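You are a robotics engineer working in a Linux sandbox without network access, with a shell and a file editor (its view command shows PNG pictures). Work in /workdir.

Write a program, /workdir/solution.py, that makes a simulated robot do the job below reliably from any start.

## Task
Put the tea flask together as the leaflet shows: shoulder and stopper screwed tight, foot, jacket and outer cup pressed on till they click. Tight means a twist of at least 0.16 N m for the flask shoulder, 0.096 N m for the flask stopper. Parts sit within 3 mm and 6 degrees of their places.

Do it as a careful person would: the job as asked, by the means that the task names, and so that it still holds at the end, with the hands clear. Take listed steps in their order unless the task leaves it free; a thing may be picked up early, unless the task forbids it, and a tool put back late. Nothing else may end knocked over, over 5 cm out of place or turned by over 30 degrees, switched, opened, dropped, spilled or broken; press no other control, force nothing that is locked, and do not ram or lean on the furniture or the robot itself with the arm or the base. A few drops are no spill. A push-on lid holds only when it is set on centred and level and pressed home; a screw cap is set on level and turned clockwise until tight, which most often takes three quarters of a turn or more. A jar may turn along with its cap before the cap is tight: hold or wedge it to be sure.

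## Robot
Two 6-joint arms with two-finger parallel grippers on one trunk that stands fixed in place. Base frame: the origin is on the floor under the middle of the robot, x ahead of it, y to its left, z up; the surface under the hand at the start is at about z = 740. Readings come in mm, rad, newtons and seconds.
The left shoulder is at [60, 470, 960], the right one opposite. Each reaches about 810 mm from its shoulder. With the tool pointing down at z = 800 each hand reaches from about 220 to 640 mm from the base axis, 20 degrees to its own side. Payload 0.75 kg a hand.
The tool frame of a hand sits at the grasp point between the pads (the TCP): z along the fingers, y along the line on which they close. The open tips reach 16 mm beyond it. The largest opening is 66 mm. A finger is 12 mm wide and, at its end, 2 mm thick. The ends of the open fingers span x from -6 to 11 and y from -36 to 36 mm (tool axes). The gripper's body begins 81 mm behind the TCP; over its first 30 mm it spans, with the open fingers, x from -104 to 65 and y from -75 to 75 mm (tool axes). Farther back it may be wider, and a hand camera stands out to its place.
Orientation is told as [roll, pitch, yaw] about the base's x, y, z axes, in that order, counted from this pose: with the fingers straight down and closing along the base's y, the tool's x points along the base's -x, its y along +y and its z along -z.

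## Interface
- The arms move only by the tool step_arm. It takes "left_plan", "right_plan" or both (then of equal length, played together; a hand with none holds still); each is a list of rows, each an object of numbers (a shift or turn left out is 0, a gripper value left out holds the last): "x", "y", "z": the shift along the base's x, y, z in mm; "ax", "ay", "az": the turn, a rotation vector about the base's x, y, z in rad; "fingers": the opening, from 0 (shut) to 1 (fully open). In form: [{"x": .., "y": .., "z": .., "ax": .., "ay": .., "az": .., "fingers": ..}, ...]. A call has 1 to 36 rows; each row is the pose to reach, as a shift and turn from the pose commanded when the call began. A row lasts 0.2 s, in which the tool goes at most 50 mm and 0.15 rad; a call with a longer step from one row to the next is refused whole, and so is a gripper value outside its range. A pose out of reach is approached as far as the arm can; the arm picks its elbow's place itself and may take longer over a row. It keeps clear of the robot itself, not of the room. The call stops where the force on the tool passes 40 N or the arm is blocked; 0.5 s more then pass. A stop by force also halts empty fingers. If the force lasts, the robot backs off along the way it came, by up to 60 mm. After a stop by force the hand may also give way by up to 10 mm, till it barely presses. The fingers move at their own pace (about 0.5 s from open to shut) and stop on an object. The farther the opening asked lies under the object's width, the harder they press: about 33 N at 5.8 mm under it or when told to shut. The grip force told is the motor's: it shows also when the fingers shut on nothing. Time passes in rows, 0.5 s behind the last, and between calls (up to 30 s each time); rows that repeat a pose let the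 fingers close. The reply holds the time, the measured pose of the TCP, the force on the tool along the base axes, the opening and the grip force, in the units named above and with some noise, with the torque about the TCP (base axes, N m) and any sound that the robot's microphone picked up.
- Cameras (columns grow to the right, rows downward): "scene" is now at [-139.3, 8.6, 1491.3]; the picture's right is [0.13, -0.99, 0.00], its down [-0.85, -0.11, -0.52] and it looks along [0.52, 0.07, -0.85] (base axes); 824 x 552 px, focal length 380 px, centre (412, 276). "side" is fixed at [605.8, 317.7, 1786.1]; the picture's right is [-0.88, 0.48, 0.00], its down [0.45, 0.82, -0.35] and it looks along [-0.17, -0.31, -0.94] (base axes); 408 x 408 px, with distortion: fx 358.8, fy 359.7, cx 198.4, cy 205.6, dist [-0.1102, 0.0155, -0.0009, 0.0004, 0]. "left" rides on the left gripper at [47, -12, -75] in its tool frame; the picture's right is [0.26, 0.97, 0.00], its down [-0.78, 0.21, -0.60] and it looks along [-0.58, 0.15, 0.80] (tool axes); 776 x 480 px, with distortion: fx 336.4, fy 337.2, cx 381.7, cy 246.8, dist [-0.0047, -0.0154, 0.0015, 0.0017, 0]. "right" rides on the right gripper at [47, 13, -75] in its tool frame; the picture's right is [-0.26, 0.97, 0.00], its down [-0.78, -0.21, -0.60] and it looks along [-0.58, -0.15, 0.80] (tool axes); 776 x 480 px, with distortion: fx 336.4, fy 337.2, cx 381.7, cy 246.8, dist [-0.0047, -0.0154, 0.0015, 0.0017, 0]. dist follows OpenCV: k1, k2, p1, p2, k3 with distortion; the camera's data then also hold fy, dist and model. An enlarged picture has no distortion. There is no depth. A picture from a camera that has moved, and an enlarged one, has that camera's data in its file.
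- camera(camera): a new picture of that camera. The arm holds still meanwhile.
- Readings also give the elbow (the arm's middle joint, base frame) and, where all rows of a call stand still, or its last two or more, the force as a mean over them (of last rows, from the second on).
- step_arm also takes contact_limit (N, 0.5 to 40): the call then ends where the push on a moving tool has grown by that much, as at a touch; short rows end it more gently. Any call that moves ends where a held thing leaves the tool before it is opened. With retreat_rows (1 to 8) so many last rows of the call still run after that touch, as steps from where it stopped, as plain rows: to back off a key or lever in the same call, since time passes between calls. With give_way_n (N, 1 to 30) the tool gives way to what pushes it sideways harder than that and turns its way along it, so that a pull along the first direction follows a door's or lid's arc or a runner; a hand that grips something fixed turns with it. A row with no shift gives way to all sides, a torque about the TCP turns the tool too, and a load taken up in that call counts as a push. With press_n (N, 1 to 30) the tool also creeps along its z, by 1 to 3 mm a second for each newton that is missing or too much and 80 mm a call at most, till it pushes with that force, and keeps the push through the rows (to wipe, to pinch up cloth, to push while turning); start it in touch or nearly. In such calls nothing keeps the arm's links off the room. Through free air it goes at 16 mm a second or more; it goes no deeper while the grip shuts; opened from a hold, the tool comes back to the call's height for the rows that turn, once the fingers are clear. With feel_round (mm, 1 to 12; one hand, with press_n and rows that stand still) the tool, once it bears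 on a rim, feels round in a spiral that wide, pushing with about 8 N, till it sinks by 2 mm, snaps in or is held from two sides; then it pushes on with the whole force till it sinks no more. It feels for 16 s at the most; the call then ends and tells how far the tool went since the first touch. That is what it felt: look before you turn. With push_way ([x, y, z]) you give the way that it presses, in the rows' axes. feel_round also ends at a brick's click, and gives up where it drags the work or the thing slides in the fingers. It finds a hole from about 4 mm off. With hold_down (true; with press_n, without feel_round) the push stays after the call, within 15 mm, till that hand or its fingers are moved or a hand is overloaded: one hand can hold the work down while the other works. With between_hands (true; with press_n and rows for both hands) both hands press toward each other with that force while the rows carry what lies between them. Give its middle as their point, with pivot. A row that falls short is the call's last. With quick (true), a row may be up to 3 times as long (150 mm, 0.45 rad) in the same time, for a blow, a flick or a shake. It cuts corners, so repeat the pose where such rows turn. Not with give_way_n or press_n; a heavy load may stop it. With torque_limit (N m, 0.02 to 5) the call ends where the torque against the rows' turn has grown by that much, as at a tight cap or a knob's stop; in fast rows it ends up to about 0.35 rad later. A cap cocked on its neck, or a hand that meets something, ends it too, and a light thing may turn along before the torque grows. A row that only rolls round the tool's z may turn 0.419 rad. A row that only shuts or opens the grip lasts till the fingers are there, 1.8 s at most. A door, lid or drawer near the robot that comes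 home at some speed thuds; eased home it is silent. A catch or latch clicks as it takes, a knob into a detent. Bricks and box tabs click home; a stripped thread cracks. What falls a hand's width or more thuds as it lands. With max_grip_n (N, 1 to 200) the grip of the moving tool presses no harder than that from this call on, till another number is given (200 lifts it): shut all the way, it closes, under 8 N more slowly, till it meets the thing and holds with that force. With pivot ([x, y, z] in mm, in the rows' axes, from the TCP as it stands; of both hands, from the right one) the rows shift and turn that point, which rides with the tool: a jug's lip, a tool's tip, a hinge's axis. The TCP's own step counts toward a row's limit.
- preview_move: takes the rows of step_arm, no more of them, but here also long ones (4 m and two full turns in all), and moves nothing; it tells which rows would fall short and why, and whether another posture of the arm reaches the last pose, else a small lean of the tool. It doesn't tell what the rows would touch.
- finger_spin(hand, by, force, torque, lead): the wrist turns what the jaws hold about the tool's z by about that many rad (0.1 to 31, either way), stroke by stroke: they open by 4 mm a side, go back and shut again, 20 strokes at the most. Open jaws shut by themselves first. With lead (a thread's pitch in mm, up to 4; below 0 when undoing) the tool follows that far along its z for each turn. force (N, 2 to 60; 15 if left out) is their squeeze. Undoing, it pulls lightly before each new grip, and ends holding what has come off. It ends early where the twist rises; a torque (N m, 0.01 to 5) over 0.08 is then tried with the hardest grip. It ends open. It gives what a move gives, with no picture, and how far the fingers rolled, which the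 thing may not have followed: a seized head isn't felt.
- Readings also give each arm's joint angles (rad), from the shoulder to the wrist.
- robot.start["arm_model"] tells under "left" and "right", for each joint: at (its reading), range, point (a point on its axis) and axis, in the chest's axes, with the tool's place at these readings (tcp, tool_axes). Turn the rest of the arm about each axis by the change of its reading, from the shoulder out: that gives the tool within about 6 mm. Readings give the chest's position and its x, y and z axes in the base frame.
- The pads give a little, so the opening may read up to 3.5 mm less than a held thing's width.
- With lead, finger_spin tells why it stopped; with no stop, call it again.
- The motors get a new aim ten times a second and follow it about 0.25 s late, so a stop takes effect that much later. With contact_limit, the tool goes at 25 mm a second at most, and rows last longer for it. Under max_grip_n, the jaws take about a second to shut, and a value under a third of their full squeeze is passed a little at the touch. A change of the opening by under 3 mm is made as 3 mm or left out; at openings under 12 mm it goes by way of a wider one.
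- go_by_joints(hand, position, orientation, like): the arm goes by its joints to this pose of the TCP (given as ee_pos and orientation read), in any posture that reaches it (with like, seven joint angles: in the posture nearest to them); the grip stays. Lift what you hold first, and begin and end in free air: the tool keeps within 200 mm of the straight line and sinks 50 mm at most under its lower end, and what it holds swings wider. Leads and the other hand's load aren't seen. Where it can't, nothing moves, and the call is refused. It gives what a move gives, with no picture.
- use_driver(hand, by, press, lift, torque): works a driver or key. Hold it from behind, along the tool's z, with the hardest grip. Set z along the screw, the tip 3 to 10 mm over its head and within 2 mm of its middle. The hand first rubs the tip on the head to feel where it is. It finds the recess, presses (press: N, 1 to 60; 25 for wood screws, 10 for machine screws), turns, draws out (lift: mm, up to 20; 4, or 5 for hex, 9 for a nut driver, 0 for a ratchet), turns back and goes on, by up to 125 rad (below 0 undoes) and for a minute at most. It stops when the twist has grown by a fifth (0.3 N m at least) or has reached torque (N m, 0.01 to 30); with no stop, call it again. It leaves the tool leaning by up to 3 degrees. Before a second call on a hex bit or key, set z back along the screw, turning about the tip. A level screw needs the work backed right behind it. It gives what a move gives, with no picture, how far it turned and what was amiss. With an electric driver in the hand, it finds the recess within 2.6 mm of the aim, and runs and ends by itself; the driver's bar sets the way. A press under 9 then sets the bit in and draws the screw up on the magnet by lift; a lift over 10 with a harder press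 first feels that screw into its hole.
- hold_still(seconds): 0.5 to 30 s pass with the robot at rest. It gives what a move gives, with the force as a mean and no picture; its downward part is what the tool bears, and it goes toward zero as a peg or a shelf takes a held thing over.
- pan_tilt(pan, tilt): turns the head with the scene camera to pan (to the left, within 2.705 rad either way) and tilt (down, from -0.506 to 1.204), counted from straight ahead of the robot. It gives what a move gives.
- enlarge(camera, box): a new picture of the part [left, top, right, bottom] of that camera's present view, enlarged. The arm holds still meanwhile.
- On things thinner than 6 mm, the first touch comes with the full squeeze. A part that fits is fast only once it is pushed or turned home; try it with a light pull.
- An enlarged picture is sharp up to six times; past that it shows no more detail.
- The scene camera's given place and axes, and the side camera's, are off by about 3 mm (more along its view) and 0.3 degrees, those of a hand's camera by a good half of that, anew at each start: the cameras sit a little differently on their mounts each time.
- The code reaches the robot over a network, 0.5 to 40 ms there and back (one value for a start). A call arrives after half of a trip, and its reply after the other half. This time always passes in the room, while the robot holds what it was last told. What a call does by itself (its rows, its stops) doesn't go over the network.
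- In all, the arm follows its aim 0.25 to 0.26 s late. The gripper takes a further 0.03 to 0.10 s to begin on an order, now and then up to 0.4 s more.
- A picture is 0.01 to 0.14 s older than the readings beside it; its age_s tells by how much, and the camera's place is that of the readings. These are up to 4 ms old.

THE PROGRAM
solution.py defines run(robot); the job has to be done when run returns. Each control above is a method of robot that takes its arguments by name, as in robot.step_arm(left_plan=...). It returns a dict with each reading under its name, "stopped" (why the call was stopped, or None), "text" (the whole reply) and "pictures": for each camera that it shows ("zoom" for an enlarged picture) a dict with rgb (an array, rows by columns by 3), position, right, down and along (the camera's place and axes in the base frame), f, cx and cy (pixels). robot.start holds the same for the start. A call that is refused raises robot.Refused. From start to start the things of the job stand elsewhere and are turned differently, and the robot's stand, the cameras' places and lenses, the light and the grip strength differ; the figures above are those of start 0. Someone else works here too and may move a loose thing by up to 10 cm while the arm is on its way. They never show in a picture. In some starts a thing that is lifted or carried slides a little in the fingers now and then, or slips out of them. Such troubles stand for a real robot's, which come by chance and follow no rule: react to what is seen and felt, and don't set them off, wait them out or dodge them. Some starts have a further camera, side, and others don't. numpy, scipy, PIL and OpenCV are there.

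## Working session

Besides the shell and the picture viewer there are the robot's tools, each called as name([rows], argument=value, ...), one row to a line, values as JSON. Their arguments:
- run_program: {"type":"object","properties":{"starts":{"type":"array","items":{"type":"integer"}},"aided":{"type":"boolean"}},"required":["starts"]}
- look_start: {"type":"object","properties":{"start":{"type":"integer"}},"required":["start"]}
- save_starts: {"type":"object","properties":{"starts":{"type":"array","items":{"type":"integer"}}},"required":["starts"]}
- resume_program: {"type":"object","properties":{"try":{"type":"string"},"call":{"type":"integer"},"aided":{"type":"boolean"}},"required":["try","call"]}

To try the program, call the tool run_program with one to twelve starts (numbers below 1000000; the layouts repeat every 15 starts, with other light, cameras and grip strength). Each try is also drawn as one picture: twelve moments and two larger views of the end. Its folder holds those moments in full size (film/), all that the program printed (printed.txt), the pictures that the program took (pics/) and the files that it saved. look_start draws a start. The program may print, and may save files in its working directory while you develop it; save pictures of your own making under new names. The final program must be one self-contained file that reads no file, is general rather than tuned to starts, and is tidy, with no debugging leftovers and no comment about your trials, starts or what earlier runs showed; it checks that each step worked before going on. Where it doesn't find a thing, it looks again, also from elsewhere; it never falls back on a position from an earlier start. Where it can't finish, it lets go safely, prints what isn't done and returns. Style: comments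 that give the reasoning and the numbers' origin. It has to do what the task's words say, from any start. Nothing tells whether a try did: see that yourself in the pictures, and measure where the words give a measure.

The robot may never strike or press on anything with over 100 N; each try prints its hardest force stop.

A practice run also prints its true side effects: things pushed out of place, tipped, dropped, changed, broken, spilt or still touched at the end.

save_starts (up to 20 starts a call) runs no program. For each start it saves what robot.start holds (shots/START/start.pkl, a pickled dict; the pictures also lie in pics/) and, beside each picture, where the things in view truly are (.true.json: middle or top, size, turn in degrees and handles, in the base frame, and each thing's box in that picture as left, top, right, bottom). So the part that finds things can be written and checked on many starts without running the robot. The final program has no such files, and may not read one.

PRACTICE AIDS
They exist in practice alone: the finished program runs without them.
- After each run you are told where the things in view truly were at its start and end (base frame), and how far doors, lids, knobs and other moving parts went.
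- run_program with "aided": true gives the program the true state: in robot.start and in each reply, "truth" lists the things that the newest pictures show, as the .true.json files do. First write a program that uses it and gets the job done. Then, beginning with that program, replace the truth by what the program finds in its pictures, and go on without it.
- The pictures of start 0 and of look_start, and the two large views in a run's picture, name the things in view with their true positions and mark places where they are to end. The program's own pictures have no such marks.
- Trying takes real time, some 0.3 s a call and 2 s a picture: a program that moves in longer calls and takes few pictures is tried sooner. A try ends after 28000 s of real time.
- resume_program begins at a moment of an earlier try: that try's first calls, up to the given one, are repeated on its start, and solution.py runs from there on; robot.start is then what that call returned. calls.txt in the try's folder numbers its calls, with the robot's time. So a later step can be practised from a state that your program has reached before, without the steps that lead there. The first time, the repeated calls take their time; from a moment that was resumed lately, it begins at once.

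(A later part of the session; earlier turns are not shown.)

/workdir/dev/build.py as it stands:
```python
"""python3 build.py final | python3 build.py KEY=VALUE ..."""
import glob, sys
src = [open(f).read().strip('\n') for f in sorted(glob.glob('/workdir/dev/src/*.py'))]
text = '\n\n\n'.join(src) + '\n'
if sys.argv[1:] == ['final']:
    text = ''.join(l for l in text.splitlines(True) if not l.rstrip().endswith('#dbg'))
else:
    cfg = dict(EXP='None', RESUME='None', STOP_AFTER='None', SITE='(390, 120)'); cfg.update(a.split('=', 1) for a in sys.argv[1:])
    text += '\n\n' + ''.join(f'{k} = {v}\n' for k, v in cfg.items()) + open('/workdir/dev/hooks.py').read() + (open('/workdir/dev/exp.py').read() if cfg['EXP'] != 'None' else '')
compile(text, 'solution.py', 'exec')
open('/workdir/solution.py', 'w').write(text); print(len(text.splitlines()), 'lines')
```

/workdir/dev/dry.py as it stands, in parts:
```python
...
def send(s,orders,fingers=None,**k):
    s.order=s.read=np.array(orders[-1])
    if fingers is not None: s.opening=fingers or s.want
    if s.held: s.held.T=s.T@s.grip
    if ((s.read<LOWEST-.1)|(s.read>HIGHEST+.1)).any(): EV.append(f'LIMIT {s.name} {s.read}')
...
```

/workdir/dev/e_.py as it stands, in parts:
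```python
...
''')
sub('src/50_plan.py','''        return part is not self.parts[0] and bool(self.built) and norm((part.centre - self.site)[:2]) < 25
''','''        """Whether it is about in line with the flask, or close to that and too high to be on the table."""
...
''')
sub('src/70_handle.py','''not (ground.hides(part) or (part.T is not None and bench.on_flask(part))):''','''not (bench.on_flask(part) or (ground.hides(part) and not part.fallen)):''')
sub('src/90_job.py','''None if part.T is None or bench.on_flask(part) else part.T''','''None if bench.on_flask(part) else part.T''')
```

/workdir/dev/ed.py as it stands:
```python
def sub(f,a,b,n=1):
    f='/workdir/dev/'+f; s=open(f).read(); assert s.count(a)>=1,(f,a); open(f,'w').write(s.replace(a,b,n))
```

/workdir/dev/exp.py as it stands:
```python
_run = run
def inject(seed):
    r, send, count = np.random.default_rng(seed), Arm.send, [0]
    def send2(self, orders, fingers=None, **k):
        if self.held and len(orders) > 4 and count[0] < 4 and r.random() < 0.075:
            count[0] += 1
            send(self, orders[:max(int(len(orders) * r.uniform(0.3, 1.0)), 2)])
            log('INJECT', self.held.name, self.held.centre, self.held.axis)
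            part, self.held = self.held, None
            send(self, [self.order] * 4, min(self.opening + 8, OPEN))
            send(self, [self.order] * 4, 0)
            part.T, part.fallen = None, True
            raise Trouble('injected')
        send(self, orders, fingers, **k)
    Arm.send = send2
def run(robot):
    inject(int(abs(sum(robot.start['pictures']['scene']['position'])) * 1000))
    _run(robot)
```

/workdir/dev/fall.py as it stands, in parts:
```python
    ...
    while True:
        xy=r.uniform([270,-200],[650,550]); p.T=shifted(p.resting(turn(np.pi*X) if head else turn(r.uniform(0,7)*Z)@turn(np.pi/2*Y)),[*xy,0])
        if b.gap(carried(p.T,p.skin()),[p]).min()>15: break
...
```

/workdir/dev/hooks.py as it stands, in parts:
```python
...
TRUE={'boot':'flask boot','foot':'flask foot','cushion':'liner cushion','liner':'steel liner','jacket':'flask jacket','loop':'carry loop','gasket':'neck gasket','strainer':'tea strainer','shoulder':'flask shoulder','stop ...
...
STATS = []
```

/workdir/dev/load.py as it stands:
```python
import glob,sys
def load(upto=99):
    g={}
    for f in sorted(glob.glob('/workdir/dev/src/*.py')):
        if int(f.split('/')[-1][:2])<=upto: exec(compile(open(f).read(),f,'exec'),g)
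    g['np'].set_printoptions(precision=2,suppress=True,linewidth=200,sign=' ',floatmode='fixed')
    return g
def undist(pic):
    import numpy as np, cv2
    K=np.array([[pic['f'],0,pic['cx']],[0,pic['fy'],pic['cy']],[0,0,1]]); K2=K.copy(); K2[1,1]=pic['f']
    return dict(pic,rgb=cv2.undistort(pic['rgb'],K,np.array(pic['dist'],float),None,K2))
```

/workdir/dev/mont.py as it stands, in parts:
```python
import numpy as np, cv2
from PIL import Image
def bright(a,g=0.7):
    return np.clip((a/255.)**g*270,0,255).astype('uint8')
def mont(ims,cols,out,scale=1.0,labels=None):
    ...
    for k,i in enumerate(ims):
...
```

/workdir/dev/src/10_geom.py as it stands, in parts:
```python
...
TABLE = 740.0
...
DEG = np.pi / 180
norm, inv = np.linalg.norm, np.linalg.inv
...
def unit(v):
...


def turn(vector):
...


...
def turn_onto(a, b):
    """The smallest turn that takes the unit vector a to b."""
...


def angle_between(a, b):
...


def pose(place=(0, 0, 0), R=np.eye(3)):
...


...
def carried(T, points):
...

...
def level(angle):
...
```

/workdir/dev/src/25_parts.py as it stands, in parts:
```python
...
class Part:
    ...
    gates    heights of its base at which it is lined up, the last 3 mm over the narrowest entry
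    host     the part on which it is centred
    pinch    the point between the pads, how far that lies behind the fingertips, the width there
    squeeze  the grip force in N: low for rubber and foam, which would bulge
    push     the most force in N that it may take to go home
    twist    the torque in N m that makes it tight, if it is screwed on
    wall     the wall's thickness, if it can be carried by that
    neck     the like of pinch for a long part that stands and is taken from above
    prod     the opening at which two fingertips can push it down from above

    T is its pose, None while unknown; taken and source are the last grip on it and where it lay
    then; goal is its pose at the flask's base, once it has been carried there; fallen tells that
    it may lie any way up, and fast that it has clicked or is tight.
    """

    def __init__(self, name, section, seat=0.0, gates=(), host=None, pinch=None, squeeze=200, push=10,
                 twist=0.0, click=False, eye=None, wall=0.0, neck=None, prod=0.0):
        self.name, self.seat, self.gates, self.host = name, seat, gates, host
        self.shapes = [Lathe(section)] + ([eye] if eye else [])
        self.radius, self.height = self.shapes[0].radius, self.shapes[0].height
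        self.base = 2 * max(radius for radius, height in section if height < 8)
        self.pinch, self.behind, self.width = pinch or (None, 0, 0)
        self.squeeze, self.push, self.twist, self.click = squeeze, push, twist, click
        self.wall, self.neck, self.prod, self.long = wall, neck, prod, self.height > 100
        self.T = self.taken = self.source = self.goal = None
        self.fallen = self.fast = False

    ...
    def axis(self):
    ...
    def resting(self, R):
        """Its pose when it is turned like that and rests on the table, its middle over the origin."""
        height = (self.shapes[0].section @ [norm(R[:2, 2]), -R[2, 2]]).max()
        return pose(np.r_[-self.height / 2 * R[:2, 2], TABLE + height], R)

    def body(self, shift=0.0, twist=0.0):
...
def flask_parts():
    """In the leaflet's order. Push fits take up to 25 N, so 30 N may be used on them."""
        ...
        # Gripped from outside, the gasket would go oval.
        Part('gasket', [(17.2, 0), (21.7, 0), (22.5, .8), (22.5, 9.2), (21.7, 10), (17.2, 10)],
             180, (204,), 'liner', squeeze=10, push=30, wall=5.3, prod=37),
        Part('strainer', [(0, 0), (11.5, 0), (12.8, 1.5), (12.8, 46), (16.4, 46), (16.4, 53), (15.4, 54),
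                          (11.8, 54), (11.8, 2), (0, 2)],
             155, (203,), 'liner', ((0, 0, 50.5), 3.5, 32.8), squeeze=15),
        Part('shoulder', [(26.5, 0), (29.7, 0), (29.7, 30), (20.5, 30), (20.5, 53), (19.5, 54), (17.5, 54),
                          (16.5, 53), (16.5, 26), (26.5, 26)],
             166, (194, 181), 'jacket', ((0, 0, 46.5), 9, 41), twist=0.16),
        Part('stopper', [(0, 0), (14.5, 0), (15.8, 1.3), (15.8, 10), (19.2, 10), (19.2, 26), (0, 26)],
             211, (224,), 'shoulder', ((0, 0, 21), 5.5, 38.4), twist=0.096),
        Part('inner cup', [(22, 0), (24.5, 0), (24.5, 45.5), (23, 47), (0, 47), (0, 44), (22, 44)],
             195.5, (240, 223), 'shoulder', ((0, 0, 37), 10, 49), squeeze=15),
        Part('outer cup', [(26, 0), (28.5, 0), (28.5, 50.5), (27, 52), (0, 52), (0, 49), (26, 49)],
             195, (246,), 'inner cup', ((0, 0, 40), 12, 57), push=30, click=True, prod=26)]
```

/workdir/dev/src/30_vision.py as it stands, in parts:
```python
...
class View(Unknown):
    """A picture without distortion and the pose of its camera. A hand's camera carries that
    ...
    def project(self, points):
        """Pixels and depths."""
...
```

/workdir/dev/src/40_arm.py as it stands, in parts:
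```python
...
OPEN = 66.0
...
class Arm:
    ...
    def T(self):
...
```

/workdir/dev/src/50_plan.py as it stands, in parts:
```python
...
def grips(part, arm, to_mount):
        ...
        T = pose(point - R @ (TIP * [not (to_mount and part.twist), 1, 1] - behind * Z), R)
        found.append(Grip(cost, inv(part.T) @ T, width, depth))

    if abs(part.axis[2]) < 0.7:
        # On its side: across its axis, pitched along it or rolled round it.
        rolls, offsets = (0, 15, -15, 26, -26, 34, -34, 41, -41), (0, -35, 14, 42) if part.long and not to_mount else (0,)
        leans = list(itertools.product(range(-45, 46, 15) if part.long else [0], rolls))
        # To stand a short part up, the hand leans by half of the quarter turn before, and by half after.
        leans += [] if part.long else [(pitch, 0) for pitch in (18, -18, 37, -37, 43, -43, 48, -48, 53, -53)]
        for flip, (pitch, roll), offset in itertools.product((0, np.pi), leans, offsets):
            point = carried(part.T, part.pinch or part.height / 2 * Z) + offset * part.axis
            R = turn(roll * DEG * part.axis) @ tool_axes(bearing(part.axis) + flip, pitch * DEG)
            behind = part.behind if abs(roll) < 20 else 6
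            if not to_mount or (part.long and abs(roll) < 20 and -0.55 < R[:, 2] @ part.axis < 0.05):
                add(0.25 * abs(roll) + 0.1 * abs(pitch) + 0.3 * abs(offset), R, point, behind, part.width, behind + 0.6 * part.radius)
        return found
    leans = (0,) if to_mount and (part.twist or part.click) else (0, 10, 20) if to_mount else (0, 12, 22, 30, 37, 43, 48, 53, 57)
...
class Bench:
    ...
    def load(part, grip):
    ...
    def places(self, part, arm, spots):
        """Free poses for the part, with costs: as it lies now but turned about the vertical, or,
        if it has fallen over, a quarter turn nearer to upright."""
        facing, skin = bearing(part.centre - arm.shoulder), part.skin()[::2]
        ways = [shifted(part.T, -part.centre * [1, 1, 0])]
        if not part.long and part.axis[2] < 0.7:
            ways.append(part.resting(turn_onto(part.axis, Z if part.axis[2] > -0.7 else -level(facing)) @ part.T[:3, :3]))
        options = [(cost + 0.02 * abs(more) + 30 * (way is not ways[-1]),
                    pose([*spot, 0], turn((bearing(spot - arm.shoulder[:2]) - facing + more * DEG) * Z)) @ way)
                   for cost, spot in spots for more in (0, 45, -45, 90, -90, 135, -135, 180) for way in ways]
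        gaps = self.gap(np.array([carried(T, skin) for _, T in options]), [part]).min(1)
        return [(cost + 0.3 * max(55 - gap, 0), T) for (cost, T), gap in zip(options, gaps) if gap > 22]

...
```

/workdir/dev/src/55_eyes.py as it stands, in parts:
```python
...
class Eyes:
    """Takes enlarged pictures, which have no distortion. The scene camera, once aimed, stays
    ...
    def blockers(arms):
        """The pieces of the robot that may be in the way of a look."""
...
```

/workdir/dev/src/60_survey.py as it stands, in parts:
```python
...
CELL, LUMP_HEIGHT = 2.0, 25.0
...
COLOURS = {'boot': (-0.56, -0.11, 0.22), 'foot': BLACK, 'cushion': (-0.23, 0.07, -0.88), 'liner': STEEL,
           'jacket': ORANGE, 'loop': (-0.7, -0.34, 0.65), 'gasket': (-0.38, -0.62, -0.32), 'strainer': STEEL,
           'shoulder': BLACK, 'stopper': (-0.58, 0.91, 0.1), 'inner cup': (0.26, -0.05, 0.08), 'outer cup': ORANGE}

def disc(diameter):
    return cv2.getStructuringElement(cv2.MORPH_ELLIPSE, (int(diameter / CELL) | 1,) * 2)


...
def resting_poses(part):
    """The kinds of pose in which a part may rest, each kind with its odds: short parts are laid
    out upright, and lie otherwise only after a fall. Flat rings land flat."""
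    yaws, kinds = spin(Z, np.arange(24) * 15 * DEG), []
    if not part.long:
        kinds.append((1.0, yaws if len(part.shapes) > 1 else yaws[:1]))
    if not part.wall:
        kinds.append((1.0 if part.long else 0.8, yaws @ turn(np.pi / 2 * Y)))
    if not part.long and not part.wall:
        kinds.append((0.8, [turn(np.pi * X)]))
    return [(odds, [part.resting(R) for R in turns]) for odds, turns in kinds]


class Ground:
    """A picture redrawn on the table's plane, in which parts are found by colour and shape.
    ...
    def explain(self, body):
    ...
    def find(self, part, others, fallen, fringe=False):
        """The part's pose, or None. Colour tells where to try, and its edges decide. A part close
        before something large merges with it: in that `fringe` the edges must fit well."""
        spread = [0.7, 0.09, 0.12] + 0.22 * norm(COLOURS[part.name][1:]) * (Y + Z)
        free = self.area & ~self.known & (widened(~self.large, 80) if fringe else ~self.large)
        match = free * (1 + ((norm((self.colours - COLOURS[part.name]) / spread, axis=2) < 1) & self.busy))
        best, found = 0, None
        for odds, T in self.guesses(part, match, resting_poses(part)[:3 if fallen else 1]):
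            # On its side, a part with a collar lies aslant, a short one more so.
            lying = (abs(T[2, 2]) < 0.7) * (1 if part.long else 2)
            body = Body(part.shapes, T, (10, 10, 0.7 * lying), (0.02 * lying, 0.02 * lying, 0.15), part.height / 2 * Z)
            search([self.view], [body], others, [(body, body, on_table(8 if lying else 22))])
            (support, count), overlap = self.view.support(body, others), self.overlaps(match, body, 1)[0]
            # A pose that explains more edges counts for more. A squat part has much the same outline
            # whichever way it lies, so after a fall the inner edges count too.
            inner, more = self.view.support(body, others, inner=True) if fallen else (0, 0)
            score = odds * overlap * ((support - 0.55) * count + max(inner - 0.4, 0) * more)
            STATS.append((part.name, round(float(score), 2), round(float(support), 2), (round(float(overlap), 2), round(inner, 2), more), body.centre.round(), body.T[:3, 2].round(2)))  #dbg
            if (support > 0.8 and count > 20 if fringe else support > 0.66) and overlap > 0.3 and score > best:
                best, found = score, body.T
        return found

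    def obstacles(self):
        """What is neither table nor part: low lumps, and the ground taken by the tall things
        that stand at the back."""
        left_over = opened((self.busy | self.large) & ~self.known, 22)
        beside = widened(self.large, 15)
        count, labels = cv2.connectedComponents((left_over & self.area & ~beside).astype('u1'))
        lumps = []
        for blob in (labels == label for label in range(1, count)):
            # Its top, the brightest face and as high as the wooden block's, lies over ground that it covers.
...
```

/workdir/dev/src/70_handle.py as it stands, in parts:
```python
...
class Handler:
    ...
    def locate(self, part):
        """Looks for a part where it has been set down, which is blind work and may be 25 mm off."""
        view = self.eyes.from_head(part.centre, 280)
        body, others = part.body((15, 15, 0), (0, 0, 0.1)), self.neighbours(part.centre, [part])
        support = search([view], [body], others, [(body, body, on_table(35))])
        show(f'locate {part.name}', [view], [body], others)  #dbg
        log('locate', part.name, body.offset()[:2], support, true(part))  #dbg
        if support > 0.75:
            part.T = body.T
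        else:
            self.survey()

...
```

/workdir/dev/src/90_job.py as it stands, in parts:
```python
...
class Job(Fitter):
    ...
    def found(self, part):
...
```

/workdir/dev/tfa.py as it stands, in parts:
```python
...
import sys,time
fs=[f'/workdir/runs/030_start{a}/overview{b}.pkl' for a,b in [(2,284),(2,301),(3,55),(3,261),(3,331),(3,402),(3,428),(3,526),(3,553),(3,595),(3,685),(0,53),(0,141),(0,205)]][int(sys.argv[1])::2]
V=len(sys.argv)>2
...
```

```bash
cd /workdir/dev; python3 - <<'E'
from ed import sub
sub('src/25_parts.py','''        height = (self.shapes[0].section @ [norm(R[:2, 2]), -R[2, 2]]).max()
''','''        # The round faces are made of flats, which lie 0.5 mm inside the outline.
        height = ((self.shapes[0].section - [0.5, 0]) @ [norm(R[:2, 2]), -R[2, 2]]).max()
''')
sub('src/25_parts.py','''    prod     the opening at which two fingertips can push it down from above
''','''    prod     the opening at which two fingertips can push it down from above
    droop    the angle by which its top end points down when it lies on its side
''')
sub('src/25_parts.py','neck=None, prod=0.0):','neck=None, prod=0.0, droop=0.0):')
sub('src/25_parts.py','''self.prod, self.long = wall, neck, prod, self.height > 100''','''self.prod, self.droop, self.long = wall, neck, prod, droop, self.height > 100''')
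sub('src/25_parts.py','9, 41), twist=0.16)','9, 41), twist=0.16, droop=20 * DEG)')
sub('src/60_survey.py','yaws @ turn(np.pi / 2 * Y)','yaws @ turn((np.pi / 2 + part.droop) * Y)')
sub('src/50_plan.py','''            ways.append(part.resting(turn_onto(part.axis, Z if part.axis[2] > -0.7 else -level(facing)) @ part.T[:3, :3]))''',
'''            axis = Z if part.axis[2] > -0.7 else -unit(level(facing) + np.tan(part.droop) * Z)
            ways.append(part.resting(turn_onto(part.axis, axis) @ part.T[:3, :3]))''')
sub('src/50_plan.py','''[(pitch, 0) for pitch in (18, -18, 37, -37, 43, -43, 48, -48, 53, -53)]''','''[(way * pitch, 0) for pitch in (18, 37, 43, 48, 53, 58) for way in (1, -1)]''')
sub('fall.py','turn(np.pi/2*Y)','turn((np.pi/2+p.droop)*Y)')
sub('tfa.py',"[int(sys.argv[1])::2]","[-1:]+[f'/workdir/runs/035_start{a}/overview{b}.pkl' for a,b in [(206,809),(206,891),(209,857),(209,922)]]")
sub('exp.py','''            send(self, [self.order] * 4, min(self.opening + 8, OPEN))
            send(self, [self.order] * 4, 0)
''','''            send(self, [self.order] * 4, min(self.opening + 25, OPEN))
            self.aim = self.q
''')
E
python3 build.py; (export OMP_NUM_THREADS=1; python3 tfa.py 0 v 2>&1 | cut -c1-250 > /tmp/a.txt & timeout 500 python3 fall.py 10 24 38 52 66 80 3 17 31 2>&1 | cut -c1-250; wait; cat /tmp/a.txt)
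```

```text
2405 lines
10 shoulder [ 489.00  365.00] [0.8, -0.4, -0.3] OK 27s 11.0 shoulder:l0 shoulder:l43
24 shoulder [ 462.00  223.00] [-0.6, -0.7, -0.3] OK 11s 11.0 shoulder:l18 shoulder:l43
38 shoulder [455.00 -13.00] [0.3, -0.9, -0.3] OK 3s 11.0 shoulder:r43
52 shoulder [ 504.00  231.00] [-0.8, -0.4, -0.3] OK 23s 11.0 shoulder:l0 shoulder:l43
66 shoulder [ 507.00  154.00] [0.9, -0.3, -0.3] OK 23s 11.0 shoulder:l0 shoulder:l43
80 shoulder [ 550.00 -186.00] [0.9, 0.2, -0.3] OK 48s 11.0 shoulder:r0 shoulder:r0 shoulder:r0 shoulder:l43
3 shoulder [303.00 -22.00] [0.0, -0.0, -1.0] OK 29s 11.0 shoulder:r22 shoulder:l43
17 shoulder [591.00 -79.00] [0.0, -0.0, -1.0] OK 14s 11.0 shoulder:r22 shoulder:l18 shoulder:l43
31 shoulder [ 613.00 -149.00] [0.0, -0.0, -1.0] OK 24s 11.0 shoulder:r37 shoulder:l43
030_start0/overview205.pkl
   ok  shoulder e 6 tilt 110/110 {0: (29.21, 0.89, (0.9, 0.0, 0)), 1: (3.82, 0.54, (0.66, 0.6, 35)), -1: (-0.14, 0.55, (0.65, 0.27, 29))}
  MISSING inner cup ([280.0, 88.0, 763.0], 180) []
   BAD cushion e 10 tilt 0/180 {1: (28.52, 1.0, (0.87, 1.0, 14)), -1: (12.89, 1.0, (0.87, 0.0, 0)), 0: (12.05, 0.97, (0.85, 0.0, 0))}
035_start206/overview809.pkl
  MISSING jacket ([393.0, 148.0, 839.0], 0) [('jacket', 4.74, 0.59, (0.48, 0.0, 0), array([ 439.00,  156.00,  772.00]), array([ 0.97,  0.23,  0.01]))]
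  MISSING liner ([393.0, 148.0, 855.0], 0) []
   ok  shoulder e 8 tilt 113/110 {0: (28.92, 0.93, (0.82, 0.0, 0)), 1: (-3.93, 0.5, (0.63, 0.32, 42)), -1: (-6.38, 0.42, (0.63, 0.48, 34))}
   BAD inner cup e 9 tilt 180/0 {-1: (9.85, 0.8, (0.51, 0.0, 0)), 1: (9.16, 0.79, (0.51, 0.0, 0)), 0: (1.07, 0.57, (0.62, 0.0, 0))}
  MISSING strainer ([394.0, 148.0, 922.0], 0) []
  MISSING foot ([393.0, 148.0, 759.0], 0) []
  MISSING loop ([403.0, 158.0, 890.0], 0) [('loop', 0.15, 0.56, (0.09, 0.0, 0), array([ 517.00,  179.00,  748.00]), array([-0.00, -0.00,  1.00]))]
  MISSING cushion ([393.0, 148.0, 772.0], 0) []
  MISSING boot ([393.0, 148.0, 746.0], 0) []
  MISSING gasket ([393.0, 149.0, 925.0], 0) [('gasket', 2.79, 0.69, (0.28, 0.0, 0), array([ 535.00,  188.00,  745.00]), array([ 0.00,  0.00,  1.00]))]
035_start206/overview891.pkl
  MISSING jacket ([393.0, 148.0, 839.0], 0) [('jacket', 4.9, 0.59, (0.48, 0.0, 0), array([ 442.00,  158.00,  772.00]), array([ 0.96,  0.26, -0.00]))]
  MISSING liner ([393.0, 148.0, 855.0], 0) []
   ok  shoulder e 8 tilt 113/110 {0: (28.74, 0.93, (0.82, 0.0, 0)), 1: (-3.76, 0.5, (0.63, 0.32, 42)), -1: (-7.26, 0.42, (0.63, 0.44, 34))}
   BAD inner cup e 9 tilt 180/0 {-1: (9.44, 0.79, (0.51, 0.0, 0)), 1: (9.21, 0.79, (0.51, 0.0, 0)), 0: (0.93, 0.57, (0.62, 0.0, 0))}
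  MISSING strainer ([394.0, 148.0, 922.0], 0) []
  MISSING foot ([393.0, 148.0, 759.0], 0) []
  MISSING loop ([403.0, 158.0, 890.0], 0) [('loop', 0.69, 0.59, (0.11, 0.0, 0), array([ 529.00,  180.00,  748.00]), array([ 0.00,  0.00,  1.00]))]
  MISSING cushion ([393.0, 148.0, 772.0], 0) []
  MISSING boot ([393.0, 148.0, 746.0], 0) []
  MISSING gasket ([393.0, 149.0, 925.0], 0) [('gasket', 2.68, 0.69, (0.27, 0.0, 0), array([ 536.00,  187.00,  745.00]), array([ 0.00,  0.00,  1.00]))]
035_start209/overview857.pkl
  MISSING jacket ([335.0, 138.0, 839.0], 0) [('jacket', 0.14, 0.55, (0.38, 0.0, 0), array([ 384.00,  151.00,  772.00]), array([ 0.97,  0.23, -0.00]))]
  MISSING liner ([336.0, 138.0, 855.0], 0) []
   ok  shoulder e 8 tilt 110/110 {0: (28.8, 0.92, (0.91, 0.0, 0)), -1: (-11.49, 0.37, (0.67, 0.29, 33)), 1: (-11.65, 0.41, (0.7, 0.27, 43))}
  MISSING strainer ([336.0, 138.0, 922.0], 0) []
  MISSING foot ([335.0, 138.0, 759.0], 0) [('foot', 0.73, 0.59, (0.28, 0.0, 0), array([ 473.00,  175.00,  769.00]), array([ 0.02, -1.00,  0.06]))]
  MISSING loop ([321.0, 142.0, 890.0], 0) []
  MISSING cushion ([336.0, 137.0, 772.0], 0) []
  MISSING boot ([335.0, 138.0, 746.0], 0) []
  MISSING gasket ([335.0, 138.0, 925.0], 0) []
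035_start209/overview922.pkl
  MISSING jacket ([335.0, 138.0, 839.0], 0) [('jacket', -0.41, 0.55, (0.37, 0.0, 0), array([ 381.00,  151.00,  772.00]), array([-0.97, -0.23,  0.01]))]
  MISSING liner ([336.0, 138.0, 855.0], 0) []
   ok  shoulder e 9 tilt 110/110 {0: (28.88, 0.92, (0.91, 0.0, 0)), 1: (-11.02, 0.41, (0.66, 0.37, 43)), -1: (-11.36, 0.38, (0.68, 0.37, 33))}
  MISSING strainer ([336.0, 138.0, 922.0], 0) [('strainer', 1.16, 0.67, (0.2, 0.0, 0), array([ 474.00,  177.00,  756.00]), array([-0.19,  0.98, -0.02]))]
  MISSING foot ([335.0, 138.0, 759.0], 0) [('foot', 0.62, 0.58, (0.29, 0.0, 0), array([ 472.00,  174.00,  769.00]), array([ 0.04, -1.00,  0.03]))]
  MISSING loop ([321.0, 142.0, 890.0], 0) []
  MISSING cushion ([336.0, 137.0, 772.0], 0) []
  MISSING boot ([335.0, 138.0, 746.0], 0) []
  MISSING gasket ([335.0, 138.0, 925.0], 0) []
```

```bash
cd /workdir/dev; cat src/30_vision.py; sed -n 28,100p src/20_shapes.py
```

```text
# ------------------------------------------------------------------ vision


class Unknown:
    """A pose to be fitted. It stays near its first value by the given spreads: of its middle
    (mm) and of its turn about it (rad), along the base axes. A spread of 0 holds it fixed."""

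    def __init__(self, T, shift=0.0, twist=0.0, middle=(0, 0, 0)):
        self.T, self.first, self.middle = T, T, np.array(middle, float)
        self.spread = np.r_[np.broadcast_to(shift, 3), np.broadcast_to(twist, 3)] + 1e-5

    @property
    def centre(self):
        return carried(self.T, self.middle)

    def offset(self):
        return np.r_[self.centre - carried(self.first, self.middle),
                     turn_vector(self.T[:3, :3] @ self.first[:3, :3].T)]

    def nudge(self, by):
        self.T = shifted(turned(self.T, turn(by[3:]), self.centre), by[:3])


class Body(Unknown):
    """Shapes that move as one."""

    def __init__(self, shapes, T, shift=0.0, twist=0.0, middle=(0, 0, 0)):
        super().__init__(T, shift, twist, middle)
        self.shapes = shapes

    def hides(self, points, eye):
        back = inv(self.T)
        points, eye = carried(back, points), carried(back, eye)
        hidden = np.zeros(len(points), bool)
        for shape in self.shapes:
            hidden[~hidden] = shape.hides(points[~hidden], eye)
        return hidden


def camera_pose(picture):
    axes = np.array([picture['right'], picture['down'], picture['along']], float).T
    return pose(picture['position'], Rotation.from_matrix(axes).as_matrix())


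class View(Unknown):
    """A picture without distortion and the pose of its camera. A hand's camera carries that
    hand along: a body whose pose is given in the camera's frame."""

    def __init__(self, picture, T=None, shift=0.0, twist=0.0, hand=None):
        super().__init__(camera_pose(picture) if T is None else T, shift, twist)
        self.hand, self.blockers = hand, []
        self.rgb, self.f = picture['rgb'], picture['f']
        self.size = np.array(self.rgb.shape[1::-1])
        self.origin = np.array([picture['cx'], picture['cy']]) - 0.5
        # The root evens out the contrast of edges between dark and between light things.
        self.image = 20 * np.sqrt(cv2.GaussianBlur(self.rgb.astype('f4'), (0, 0), 0.8) + 8)
        self.edge_maps = None

    def project(self, points):
        """Pixels and depths."""
        C = carried(inv(self.T), points)
        return self.origin + self.f * C[..., :2] / np.maximum(C[..., 2:], 1), C[..., 2]

    def rays(self, pixels):
        pixels = np.atleast_2d(pixels)
        return np.c_[(pixels - self.origin) / self.f, np.ones(len(pixels))] @ self.T[:3, :3].T

    def pulls(self, points, directions):
        """How far each point's pixel goes along its direction as the point moves."""
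        pixels, depths = self.project(points)
        inward = ((pixels - self.origin) * directions).sum(1)
        return np.c_[self.f * directions, -inward] / depths[:, None] @ self.T[:3, :3].T

    def edges_of(self, body, others=(), spacing=5):
        """The body's edges that should show: points, pixels, unit normals, outline or not."""
        eye = self.T[:3, 3]
        step = spacing * max(self.project(body.centre)[1], 40) / self.f
        parts = [shape.edges(carried(inv(body.T), eye), step) for shape in body.shapes]
        P, tangents, normals, outline = map(np.concatenate, zip(*parts))
        P, R = carried(body.T, P), body.T[:3, :3]
        pixels, depths = self.project(P)
        keep = (depths > 15) & (pixels > 4).all(1) & (pixels < self.size - 5).all(1)
        lifted = P + 0.08 * normals @ R.T
        blockers = [body] + [other for other in [*others, *self.blockers] if other is not body]
        if self.hand:
            blockers.append(Body(self.hand.shapes, self.T @ self.hand.T))
        for blocker in blockers:
            keep[keep] = ~blocker.hides(lifted[keep], eye)
        along = self.project(P[keep] + 0.1 * tangents[keep] @ R.T)[0] - pixels[keep]
        across = along[:, ::-1] * [1, -1] / (norm(along, axis=1, keepdims=True) + 1e-12)
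        return P[keep], pixels[keep], across, outline[keep]

    def match(self, pixels, across, blur):
        """The distance from each pixel to the picture's edges across it, averaged over the
        four strongest by strength and nearness (within about blur pixels), and a weight."""
        steps = np.arange(-int(3 * blur) - 3, int(3 * blur) + 4.)
        strip = 0
        for aside in (-2, 0, 2):
            grid = ((pixels + aside * across[:, ::-1] * [1, -1])[:, None]
                    + steps[:, None] * across[:, None]).astype('f4')
            strip = strip + cv2.remap(self.image, grid, None, cv2.INTER_LINEAR,
                                      borderMode=cv2.BORDER_REPLICATE) / 3
        slope = norm(strip[:, 2:] - strip[:, :-2], axis=2) / 2
        a, b, c = slope[:, :-2], slope[:, 1:-1], slope[:, 2:]
        # Highlights and shadows have broad slopes: an edge counts for what it stands out from those.
        broad = cv2.morphologyEx(slope, cv2.MORPH_OPEN, np.ones((1, 9)))[:, 1:-1]
        peaks = np.where((b >= a) & (b > c), b - 0.6 * broad, 0)
        best = np.argsort(-peaks, 1)[:, :4]
        where = np.take_along_axis(steps[2:-2] + (a - c) / 2 / np.minimum(a - 2 * b + c, -1e-6), best, 1)
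        strength = np.take_along_axis(peaks, best, 1)
        # Grain stands out by about 1, the faintest true edges by 4.
        weights = strength ** 3 / (strength ** 3 + 4.0 ** 3) * np.exp(-0.5 * (where / blur) ** 2)
        total = weights.sum(1)
        return (weights * where).sum(1) / (total + 1e-12), total / (total + 0.15)

    def likeness(self, body, others, moves):
        """How well (0 to 1) the body's outline lies on the picture's edges after each of the
        moves (in pixels), or None if too little of it shows. Works at half size, with the
        edges sorted into 8 directions."""
        _, pixels, across, outline = self.edges_of(body, others, 8)
        if outline.sum() < 10:
            return None
        if self.edge_maps is None:
            small = cv2.resize(self.image, None, fx=.5, fy=.5, interpolation=cv2.INTER_AREA)
            gx, gy = cv2.Sobel(small, -1, 1, 0) / 8, cv2.Sobel(small, -1, 0, 1) / 8
            slopes = [norm(gx * np.float32(np.cos(a)) + gy * np.float32(np.sin(a)), axis=2)
                      for a in np.arange(8) * np.pi / 8]
            clear = [cv2.morphologyEx(np.maximum(slopes[k] - slopes[k - 4] - 1, 0), cv2.MORPH_TOPHAT, np.ones((5, 5)))
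                     for k in range(8)]
            self.edge_maps = [cv2.GaussianBlur(cv2.dilate(c / (c + 5), np.ones((3, 3))), (0, 0), 1.2)
                              for c in clear]
        moves = np.round(moves / 2).astype(int).clip(-200, 200)
        span = np.abs(moves).max()
        maps = [np.pad(m, span, constant_values=0.2) for m in self.edge_maps]
        total = np.zeros((2 * span + 1, 2 * span + 1), 'f4')
        directions = np.round(bearing(across[outline].T) * 8 / np.pi).astype(int) % 8
        for (u, v), k in zip((pixels[outline] / 2).astype(int), directions):
            total += maps[k][v:v + 2 * span + 1, u:u + 2 * span + 1]
        return total[moves[:, 1] + span, moves[:, 0] + span] / outline.sum()

    def support(self, body, others=(), inner=False):
        """The share of the body's visible outline, or of its inner edges, that lies on edges of the
        picture, and its number of points."""
        _, pixels, across, outline = self.edges_of(body, others)
        chosen = outline != inner
        if chosen.sum() < 10:
            return 0.0, 0
        return float(self.match(pixels[chosen], across[chosen], 1.0)[1].mean() / 0.86), int(chosen.sum())


def adjust(unknowns, sightings):
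    """One Gauss-Newton step. A sighting is a view, a body, points of the body, directions in
    the picture, how far the points should go along them, and weights."""
    slots = {id(u): slice(6 * i, 6 * i + 6) for i, u in enumerate(unknowns)}
    firmness = np.concatenate([u.spread for u in unknowns]) ** -2.0
    H, g = np.diag(firmness), -firmness * np.concatenate([u.offset() for u in unknowns])
    for view, body, points, directions, misses, weights in sightings:
        pulls, J = view.pulls(points, directions), np.zeros((len(points), len(g)))
        for unknown, sign in ((body, 1), (view, -1)):
            if id(unknown) in slots:
                J[:, slots[id(unknown)]] = sign * np.c_[pulls, np.cross(points - unknown.centre, pulls)]
        H += J.T @ (J * weights[:, None])
        g += J.T @ (weights * misses)
    step = np.linalg.solve(H, g)
    for unknown in unknowns:
        unknown.nudge(step[slots[id(unknown)]])


def fit(views, bodies, blockers=(), blurs=(6, 4, 3, 2, 1.4, 1, 1)):
    """Lays the bodies' edges on the pictures', matching them ever more narrowly."""
    for blur in blurs:
        sightings = []
        for view, body in itertools.product(views, bodies):
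            points, pixels, across, outline = view.edges_of(body, [*bodies, *blockers])
            if len(points) >= 5:
                misses, weights = view.match(pixels, across, blur)
                sightings.append((view, body, points, across, misses,
                                  weights * np.where(outline, 1, 0.4) / (2 * blur) ** 2))
        adjust([*views, *bodies], sightings)


def likely_shifts(views, body, others, reaches):
    """The shifts, at most three, that lay the body best on the pictures. The reaches are
    vectors that say how far it may be off, either way."""
    steps = [np.linspace(-1, 1, 2 * int(norm(reach) / (0.5 * len(reaches))) + 1) for reach in reaches]
    shares = np.stack(np.meshgrid(*steps), -1).reshape(-1, len(reaches))
    shifts, scores, moves = shares @ reaches, [], []
    for view in views:
        move = view.project(body.centre + shifts)[0] - view.project(body.centre)[0]
        score = view.likeness(body, others, move)
        if score is not None:
            scores, moves = scores + [score], moves + [move]
    if not scores:
        return [np.zeros(3)]
    score, moves, found = np.mean(scores, 0) - 0.04 * (shares ** 2).sum(1), np.hstack(moves), []
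    worth_trying = score.max() - 0.15
    while len(found) < 3 and score.max() > worth_trying:
        best = score.argmax()
        found.append(shifts[best])
        score[norm(moves - moves[best], axis=1) < 11] = -1
    return found


def try_places(views, bodies, others, steps):
    """Fits from each likely place of the steps in turn, and keeps the best support."""
    everything = [*bodies, *others]
    if not steps:
        fit(views, bodies, others)
        supports = np.array([view.support(body, everything) for view in views for body in bodies])
        # A highlight may pass for the outline of something farther off: an unlikely camera counts against a fit.
        surprise = sum(((view.offset() / view.spread) ** 2).sum() for view in views)
        return np.average(supports[:, 0], weights=np.sqrt(supports[:, 1]) + 1e-9) - min(0.004 * surprise, 0.15)
    (body, stray, reaches), unknowns = steps[0], [*views, *bodies]
    looked_at, start, outcomes = views if stray is body else [stray], [u.T for u in unknowns], []
    for shift in likely_shifts(looked_at, body, everything, reaches):
        if stray is body:
            body.T = shifted(body.T, shift)
        else:
            move = stray.project(body.centre + shift)[0] - stray.project(body.centre)[0]
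            adjust([stray], [(stray, body, np.tile(body.centre, (2, 1)), np.eye(2), move, np.ones(2))])
        if steps[1:]:
            fit(looked_at, [body], everything, (6, 4, 2))
        outcomes.append((try_places(views, bodies, others, steps[1:]), [u.T for u in unknowns]))
        for unknown, T in zip(unknowns, start):
            unknown.T = T
        if outcomes[-1][0] > 0.9:
            break
    support, poses = max(outcomes, key=lambda outcome: outcome[0])
    for unknown, T in zip(unknowns, poses):
        unknown.T = T
    return support


def search(views, bodies, others, steps):
    """A fit from afar; gives its support. Each step names a body, what is out of place (the body
    or a view), and by how much it may be. Thin parts have edges side by side, and a fit may
    settle on the wrong ones, so a doubtful fit is made again: from the best pose so far and from
    the expected one in turn, shaken a little."""
    expected = [(unknown, unknown.T) for unknown in [*views, *bodies]]
    support, dice = try_places(views, bodies, others, steps), np.random.default_rng(0)
    for attempt, enough in enumerate([0.93] + 9 * [0.87] + 6 * [0.78]):
        if not 0.35 < support < enough:
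            break
        best = [(unknown, unknown.T) for unknown in [*views, *bodies]]
        for unknown, T in best if attempt % 2 else expected:
            unknown.T = T
        for body, stray, _ in steps if attempt else []:
            if stray is body:
                body.nudge(0.3 * body.spread * dice.normal(size=6))
            else:
                pixel = stray.project(body.centre)[0]
                stray.nudge(0.6 * stray.spread * dice.normal(size=6))
                back = turn_onto(unit(stray.rays(pixel)[0]), unit(body.centre - stray.centre))
                stray.T = turned(stray.T, back, stray.centre)
        shaken = try_places(views, bodies, others, [])
        if shaken > support + 0.01:
            support = shaken
        else:
            for unknown, T in best:
                unknown.T = T
    return support


def evidence(views, body, others, chance):
    """How many more points of the body's outline lie on edges than the share that would by chance."""
    return sum((support - chance) * count for support, count in (view.support(body, others) for view in views))


def sideways(view, reach):
    return reach * view.T[:3, :2].T


def on_table(reach):
    return reach * np.array([X, Y])
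        for t in ((-b + root) / a, (-b - root) / a):
            along = (P[:, 2:] + t * D[:, 2:] - z) / dz
            hit = hit | ((square > 0) & (t > 0) & (t < 1) & (along >= 0) & (along <= 1)).any(1)
        return hit

    def edges(self, eye, step):
        """Points on the edges that face the eye, with their tangents, outward normals, and
        whether they are outline (a jump in depth) rather than a mere crease."""
        eye, found = eye - self.at, []
        for i, (r, z) in enumerate(self.section):
            if r == 0:
                continue
            count = int(np.clip(2 * np.pi * r / step, 24, 200))
            angles = (np.arange(count) + .5) * 2 * np.pi / count
            out = np.c_[np.cos(angles), np.sin(angles), np.zeros(count)]
            P = r * out + z * Z
            sight = (eye - P) / norm(eye - P, axis=1, keepdims=True)
            faces = [self.normals[j, 0] * out + self.normals[j, 1] * Z for j in (i - 1, i)]
            facing = [(face * sight).sum(1) for face in faces]
            outline = facing[0] * facing[1] < 0
            # A crease is of use only where no other edge runs right beside it.
            wide = np.minimum(facing[0] * self.lengths[i - 1], facing[1] * self.lengths[i]) > step
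            keep = outline | wide
            found.append((P[keep], np.cross(Z, out)[keep], (faces[0] + faces[1])[keep], outline[keep]))
            # The two lines along which the sight grazes the side that begins at this corner.
            nr, nz = self.normals[i]
            if nr > 0.2 and self.lengths[i] > 2.5:
                cosine = (nr * r + nz * (z - eye[2])) / (nr * norm(eye[:2]))
                count = int(np.clip(self.lengths[i] / step, 2, 80))
                line = self.section[i] + (np.arange(count)[:, None] + .5) / count * self.sides[i]
                for sign in (1, -1) if abs(cosine) < 1 else ():
                    out = level(bearing(eye) + sign * np.arccos(cosine))
                    tangent = unit(self.sides[i, 0] * out + self.sides[i, 1] * Z)
                    found.append((line[:, :1] * out + line[:, 1:] * Z, np.tile(tangent, (count, 1)),
                                  np.tile(nr * out + nz * Z, (count, 1)), np.ones(count, bool)))
        P, tangents, normals, outline = map(np.concatenate, zip(*found))
        return P + self.at, tangents, normals, outline


class Wire:
    """Straight outline edges, each as its two ends."""

    def __init__(self, lines):
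        self.lines = np.array(lines, float)

    def hides(self, points, eye):
        return np.zeros(len(points), bool)

    def edges(self, eye, step):
        shares = np.linspace(.12, .88, 16)[:, None]
        P = np.concatenate([a + shares * (b - a) for a, b in self.lines])
        tangents = np.repeat([unit(b - a) for a, b in self.lines], len(shares), 0)
        return P, tangents, 0 * P, np.ones(len(P), bool)


class Slab:
    """A box whose x and y ranges taper from one z to another: a piece of a hand."""

    def __init__(self, z0, x0, y0, z1, x1=None, y1=None):
        self.z = np.array([z0, z1], float)
        self.ranges = np.array([[x0, y0], [x1 or x0, y1 or y0]], float)

    def hides(self, points, eye, margin=1.5):
        """Clips the lines of sight against the six faces, widened by the margin."""
        planes = [(-Z, -self.z.min()), (Z, self.z.max())]
        for axis, end in itertools.product((0, 1), (0, 1)):
            slope = np.diff(self.ranges[:, axis, end])[0] / np.diff(self.z)[0]
            sign = 2 * end - 1
            planes.append((sign * (np.eye(3)[axis] - slope * Z),
                           sign * (self.ranges[0, axis, end] - slope * self.z[0])))
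        normals, offsets = map(np.array, zip(*planes))
        rate = (eye - points) @ normals.T
        t = (offsets + margin - points @ normals.T) / np.where(rate == 0, 1e-9, rate)
```

```bash
cd /workdir/dev; cat > t_ic.py <<'E'
from off import *
from mont import mont
ims=[]
for f in sorted(glob.glob('/workdir/runs/03[05]*/overview*.pkl')):
    d=pickle.load(open(f,'rb')); t=d['truth'].get('inner cup'); o=d['truth'].get('outer cup')
    if t and (t['tilt']>10 or o and o['tilt']>10): print(f[14:],t['centre'],t['tilt'],o and o['tilt'])
    if t and t['tilt']>10 and len(ims)<12 and (not ims or t['centre']!=last):
        last=t['centre']
        v=View(d); v.blockers=Eyes.blockers([]); g=Ground(v)
        u=v.project(np.array(t['centre']))[0].astype(int); ims.append(cv2.resize(v.rgb[u[1]-60:u[1]+60,u[0]-60:u[0]+60],(300,300)))
        c=np.array(t['centre']); p=c+(c-g.eye)*(c[2]-TABLE)/(g.eye[2]-c[2]); i,j=((p-g.points[0,0])[:2]/CELL).astype(int)
        C=g.colours[i-30:i+30,j-30:j+30][::-1,::-1]
        for m in (128+C[...,0]*300,128+(C[...,2]-C[...,1])*700): ims.append(cv2.resize(np.dstack([m.clip(0,255).astype('u1')]*3),(300,300),interpolation=0))
        print(v.f/norm(c-g.eye))
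mont(ims,6,'a',0.8)
E
python3 t_ic.py
```

```text
030_start0/overview141.pkl [280.0, 88.0, 763.0] 180 0
1.5624160005290209
030_start0/overview205.pkl [280.0, 88.0, 763.0] 180 0
030_start0/overview53.pkl [452.0, -118.0, 764.0] 90 0
1.3957328105708573
030_start3/overview261.pkl [407.0, -106.0, 764.0] 0 180
030_start3/overview331.pkl [407.0, -106.0, 764.0] 0 180
030_start3/overview402.pkl [407.0, -106.0, 764.0] 0 180
030_start3/overview428.pkl [407.0, -106.0, 764.0] 0 180
030_start3/overview450.pkl [407.0, -106.0, 764.0] 0 180
030_start3/overview479.pkl [407.0, -106.0, 764.0] 0 180
030_start3/overview526.pkl [407.0, -106.0, 764.0] 0 180
030_start3/overview55.pkl [407.0, -106.0, 764.0] 0 90
030_start3/overview553.pkl [407.0, -106.0, 764.0] 0 180
030_start3/overview559.pkl [407.0, -106.0, 764.0] 0 180
030_start3/overview595.pkl [407.0, -106.0, 764.0] 0 180
030_start3/overview633.pkl [407.0, -106.0, 764.0] 0 180
030_start3/overview685.pkl [407.0, -106.0, 764.0] 0 180
030_start3/overview707.pkl [407.0, -106.0, 764.0] 0 180
030_start3/overview729.pkl [407.0, -106.0, 764.0] 0 180
030_start3/overview751.pkl [407.0, -106.0, 764.0] 0 180
030_start3/overview773.pkl [407.0, -106.0, 764.0] 0 180
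030_start3/overview795.pkl [407.0, -106.0, 764.0] 0 180
```

View /workdir/pics/a.png

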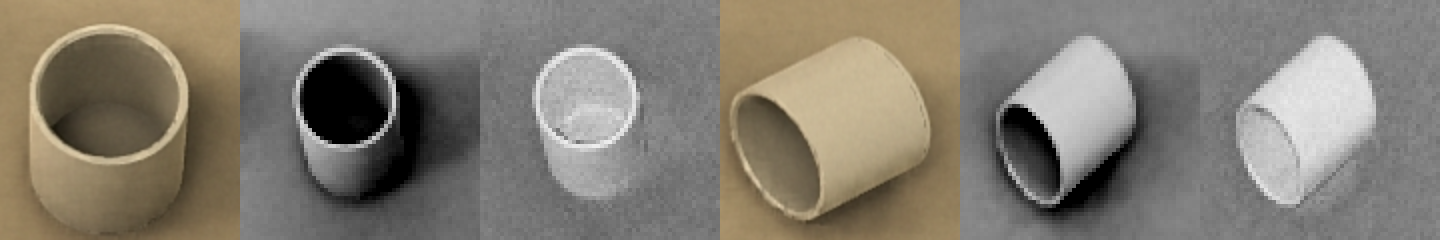

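```bash
cd /workdir/dev; python3 - <<'E'
from ed import sub
sub('src/60_survey.py','''        match = free * (1 + ((norm((self.colours - COLOURS[part.name]) / spread, axis=2) < 1) & self.busy))
''','''        off, apart = self.colours - COLOURS[part.name], self.busy
        if fallen and part.cup:
            # The inner cup's hollow differs from a shadow on the table by its hue alone.
            off[..., 0] -= off[..., 0].clip(-HOLLOW, 0)
            apart = apart | (norm(off[..., 1:], axis=2) < norm(self.colours[..., 1:], axis=2))
        match = free * (1 + ((norm(off / spread, axis=2) < 1) & apart))
''')
sub('src/60_survey.py','''                best, found = score, body.T
        return found
''','''                best, found = score, body.T
        return self.right_way_round(part, found) if best and fallen and part.cup else found

    def right_way_round(self, cup, T):
        """A cup has the same outline either way round: the shade of the end that shows decides."""
        closed = carried(inv(T), self.eye)[2] > cup.height / 2
        sight = carried(T, closed * cup.height * Z) - self.eye
        shade = COLOURS[cup.name][0] - self.colours[self.rays @ unit(sight) > np.cos(5 / norm(sight)), 0].mean()
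        STATS.append((cup.name, -99, round(float(shade), 2), closed, 0, [0, 0, 9]))  #dbg
        return T @ pose(cup.height * Z, turn(np.pi * X)) if closed == (shade > 0.6 * HOLLOW) else T
''')
sub('src/60_survey.py','''

def disc(''','''
# So much darker is the hollow of a cup.
HOLLOW = 0.8


def disc(''')
s=open('src/60_survey.py').read().replace("ORANGE}\n\n# So much","ORANGE}\n# So much"); open('src/60_survey.py','w').write(s)
sub('src/25_parts.py','''self.prod, self.droop, self.long = wall, neck, prod, droop, self.height > 100''','''self.prod, self.droop = wall, neck, prod, droop
        self.long, self.cup = self.height > 100, name.endswith('cup')''')
sub('src/70_handle.py','''        if support > 0.75:
            part.T = body.T''','''        if support > 0.75 and not (part.cup and part.fallen):
            part.T = body.T''')
E
python3 build.py; cat > t_ic.py <<'E'
from off import *
import sys
fs=[f'/workdir/runs/030_start{a}/overview{b}.pkl' for a,b in [(0,141),(0,53),(3,55),(3,261),(3,795)]]+sorted(glob.glob('/workdir/runs/031*/overview18.pkl'))+sorted(glob.glob('/workdir/runs/029*/overview18.pkl'))
for f in fs[int(sys.argv[1])::2]:
    d=pickle.load(open(f,'rb')); v=View(d); v.blockers=Eyes.blockers([]); g=Ground(v); found=[]; o=[]
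    for p in sorted(flask_parts(),key=lambda p:-p.radius*p.height):
        STATS.clear(); T=g.find(p,found,p.cup or '030' in f); t=d['truth'].get(dbg.TRUE[p.name])
        if T is not None: p.T=T; found.append(p.body()); g.explain(found[-1])
        if p.cup and t: o.append((p.name,t['tilt'],None if T is None else (round(angle_between(p.axis,Z)/DEG),round(norm(p.centre-t['centre'])),STATS[-1][2])))
        if p.name=='inner cup': break
    print(f[14:],o,flush=True)
E
export OMP_NUM_THREADS=1; python3 t_ic.py 0 > /tmp/a.txt & python3 t_ic.py 1; wait; cat /tmp/a.txt
```

```text
2421 lines
030_start0/overview53.pkl [('outer cup', 0, (0, 8, 0.02)), ('inner cup', 90, (90, 5, 0.51))]
030_start3/overview261.pkl [('outer cup', 180, (180, 2, 1.02)), ('inner cup', 0, (0, 2, 0.01))]
031_start101/overview18.pkl []
031_start106/overview18.pkl []
031_start108/overview18.pkl []
029_start16/overview18.pkl [('outer cup', 0, (0, 8, -0.06)), ('inner cup', 0, (0, 5, -0.0))]
029_start19/overview18.pkl [('outer cup', 0, (0, 2, -0.12)), ('inner cup', 0, (0, 3, -0.01))]
029_start25/overview18.pkl [('outer cup', 0, (0, 4, -0.06)), ('inner cup', 0, (0, 10, -0.01))]
029_start28/overview18.pkl [('outer cup', 0, (0, 4, -0.05)), ('inner cup', 0, (0, 2, -0.01))]
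030_start0/overview141.pkl [('outer cup', 0, (0, 8, 0.01)), ('inner cup', 180, (180, 6, 0.79))]
030_start3/overview55.pkl [('outer cup', 90, (89, 3, 0.97)), ('inner cup', 0, (0, 2, 0.01))]
030_start3/overview795.pkl [('outer cup', 180, (180, 26, 1.0)), ('inner cup', 0, (180, 323, 0.64))]
031_start102/overview18.pkl []
031_start107/overview18.pkl []
031_start110/overview18.pkl []
029_start17/overview18.pkl [('outer cup', 0, (0, 10, -0.03)), ('inner cup', 0, (0, 7, 0.05))]
029_start22/overview18.pkl [('outer cup', 0, (0, 3, -0.08)), ('inner cup', 0, (0, 2, -0.01))]
029_start27/overview18.pkl [('outer cup', 0, (0, 5, -0.12)), ('inner cup', 0, (0, 6, -0.02))]
```

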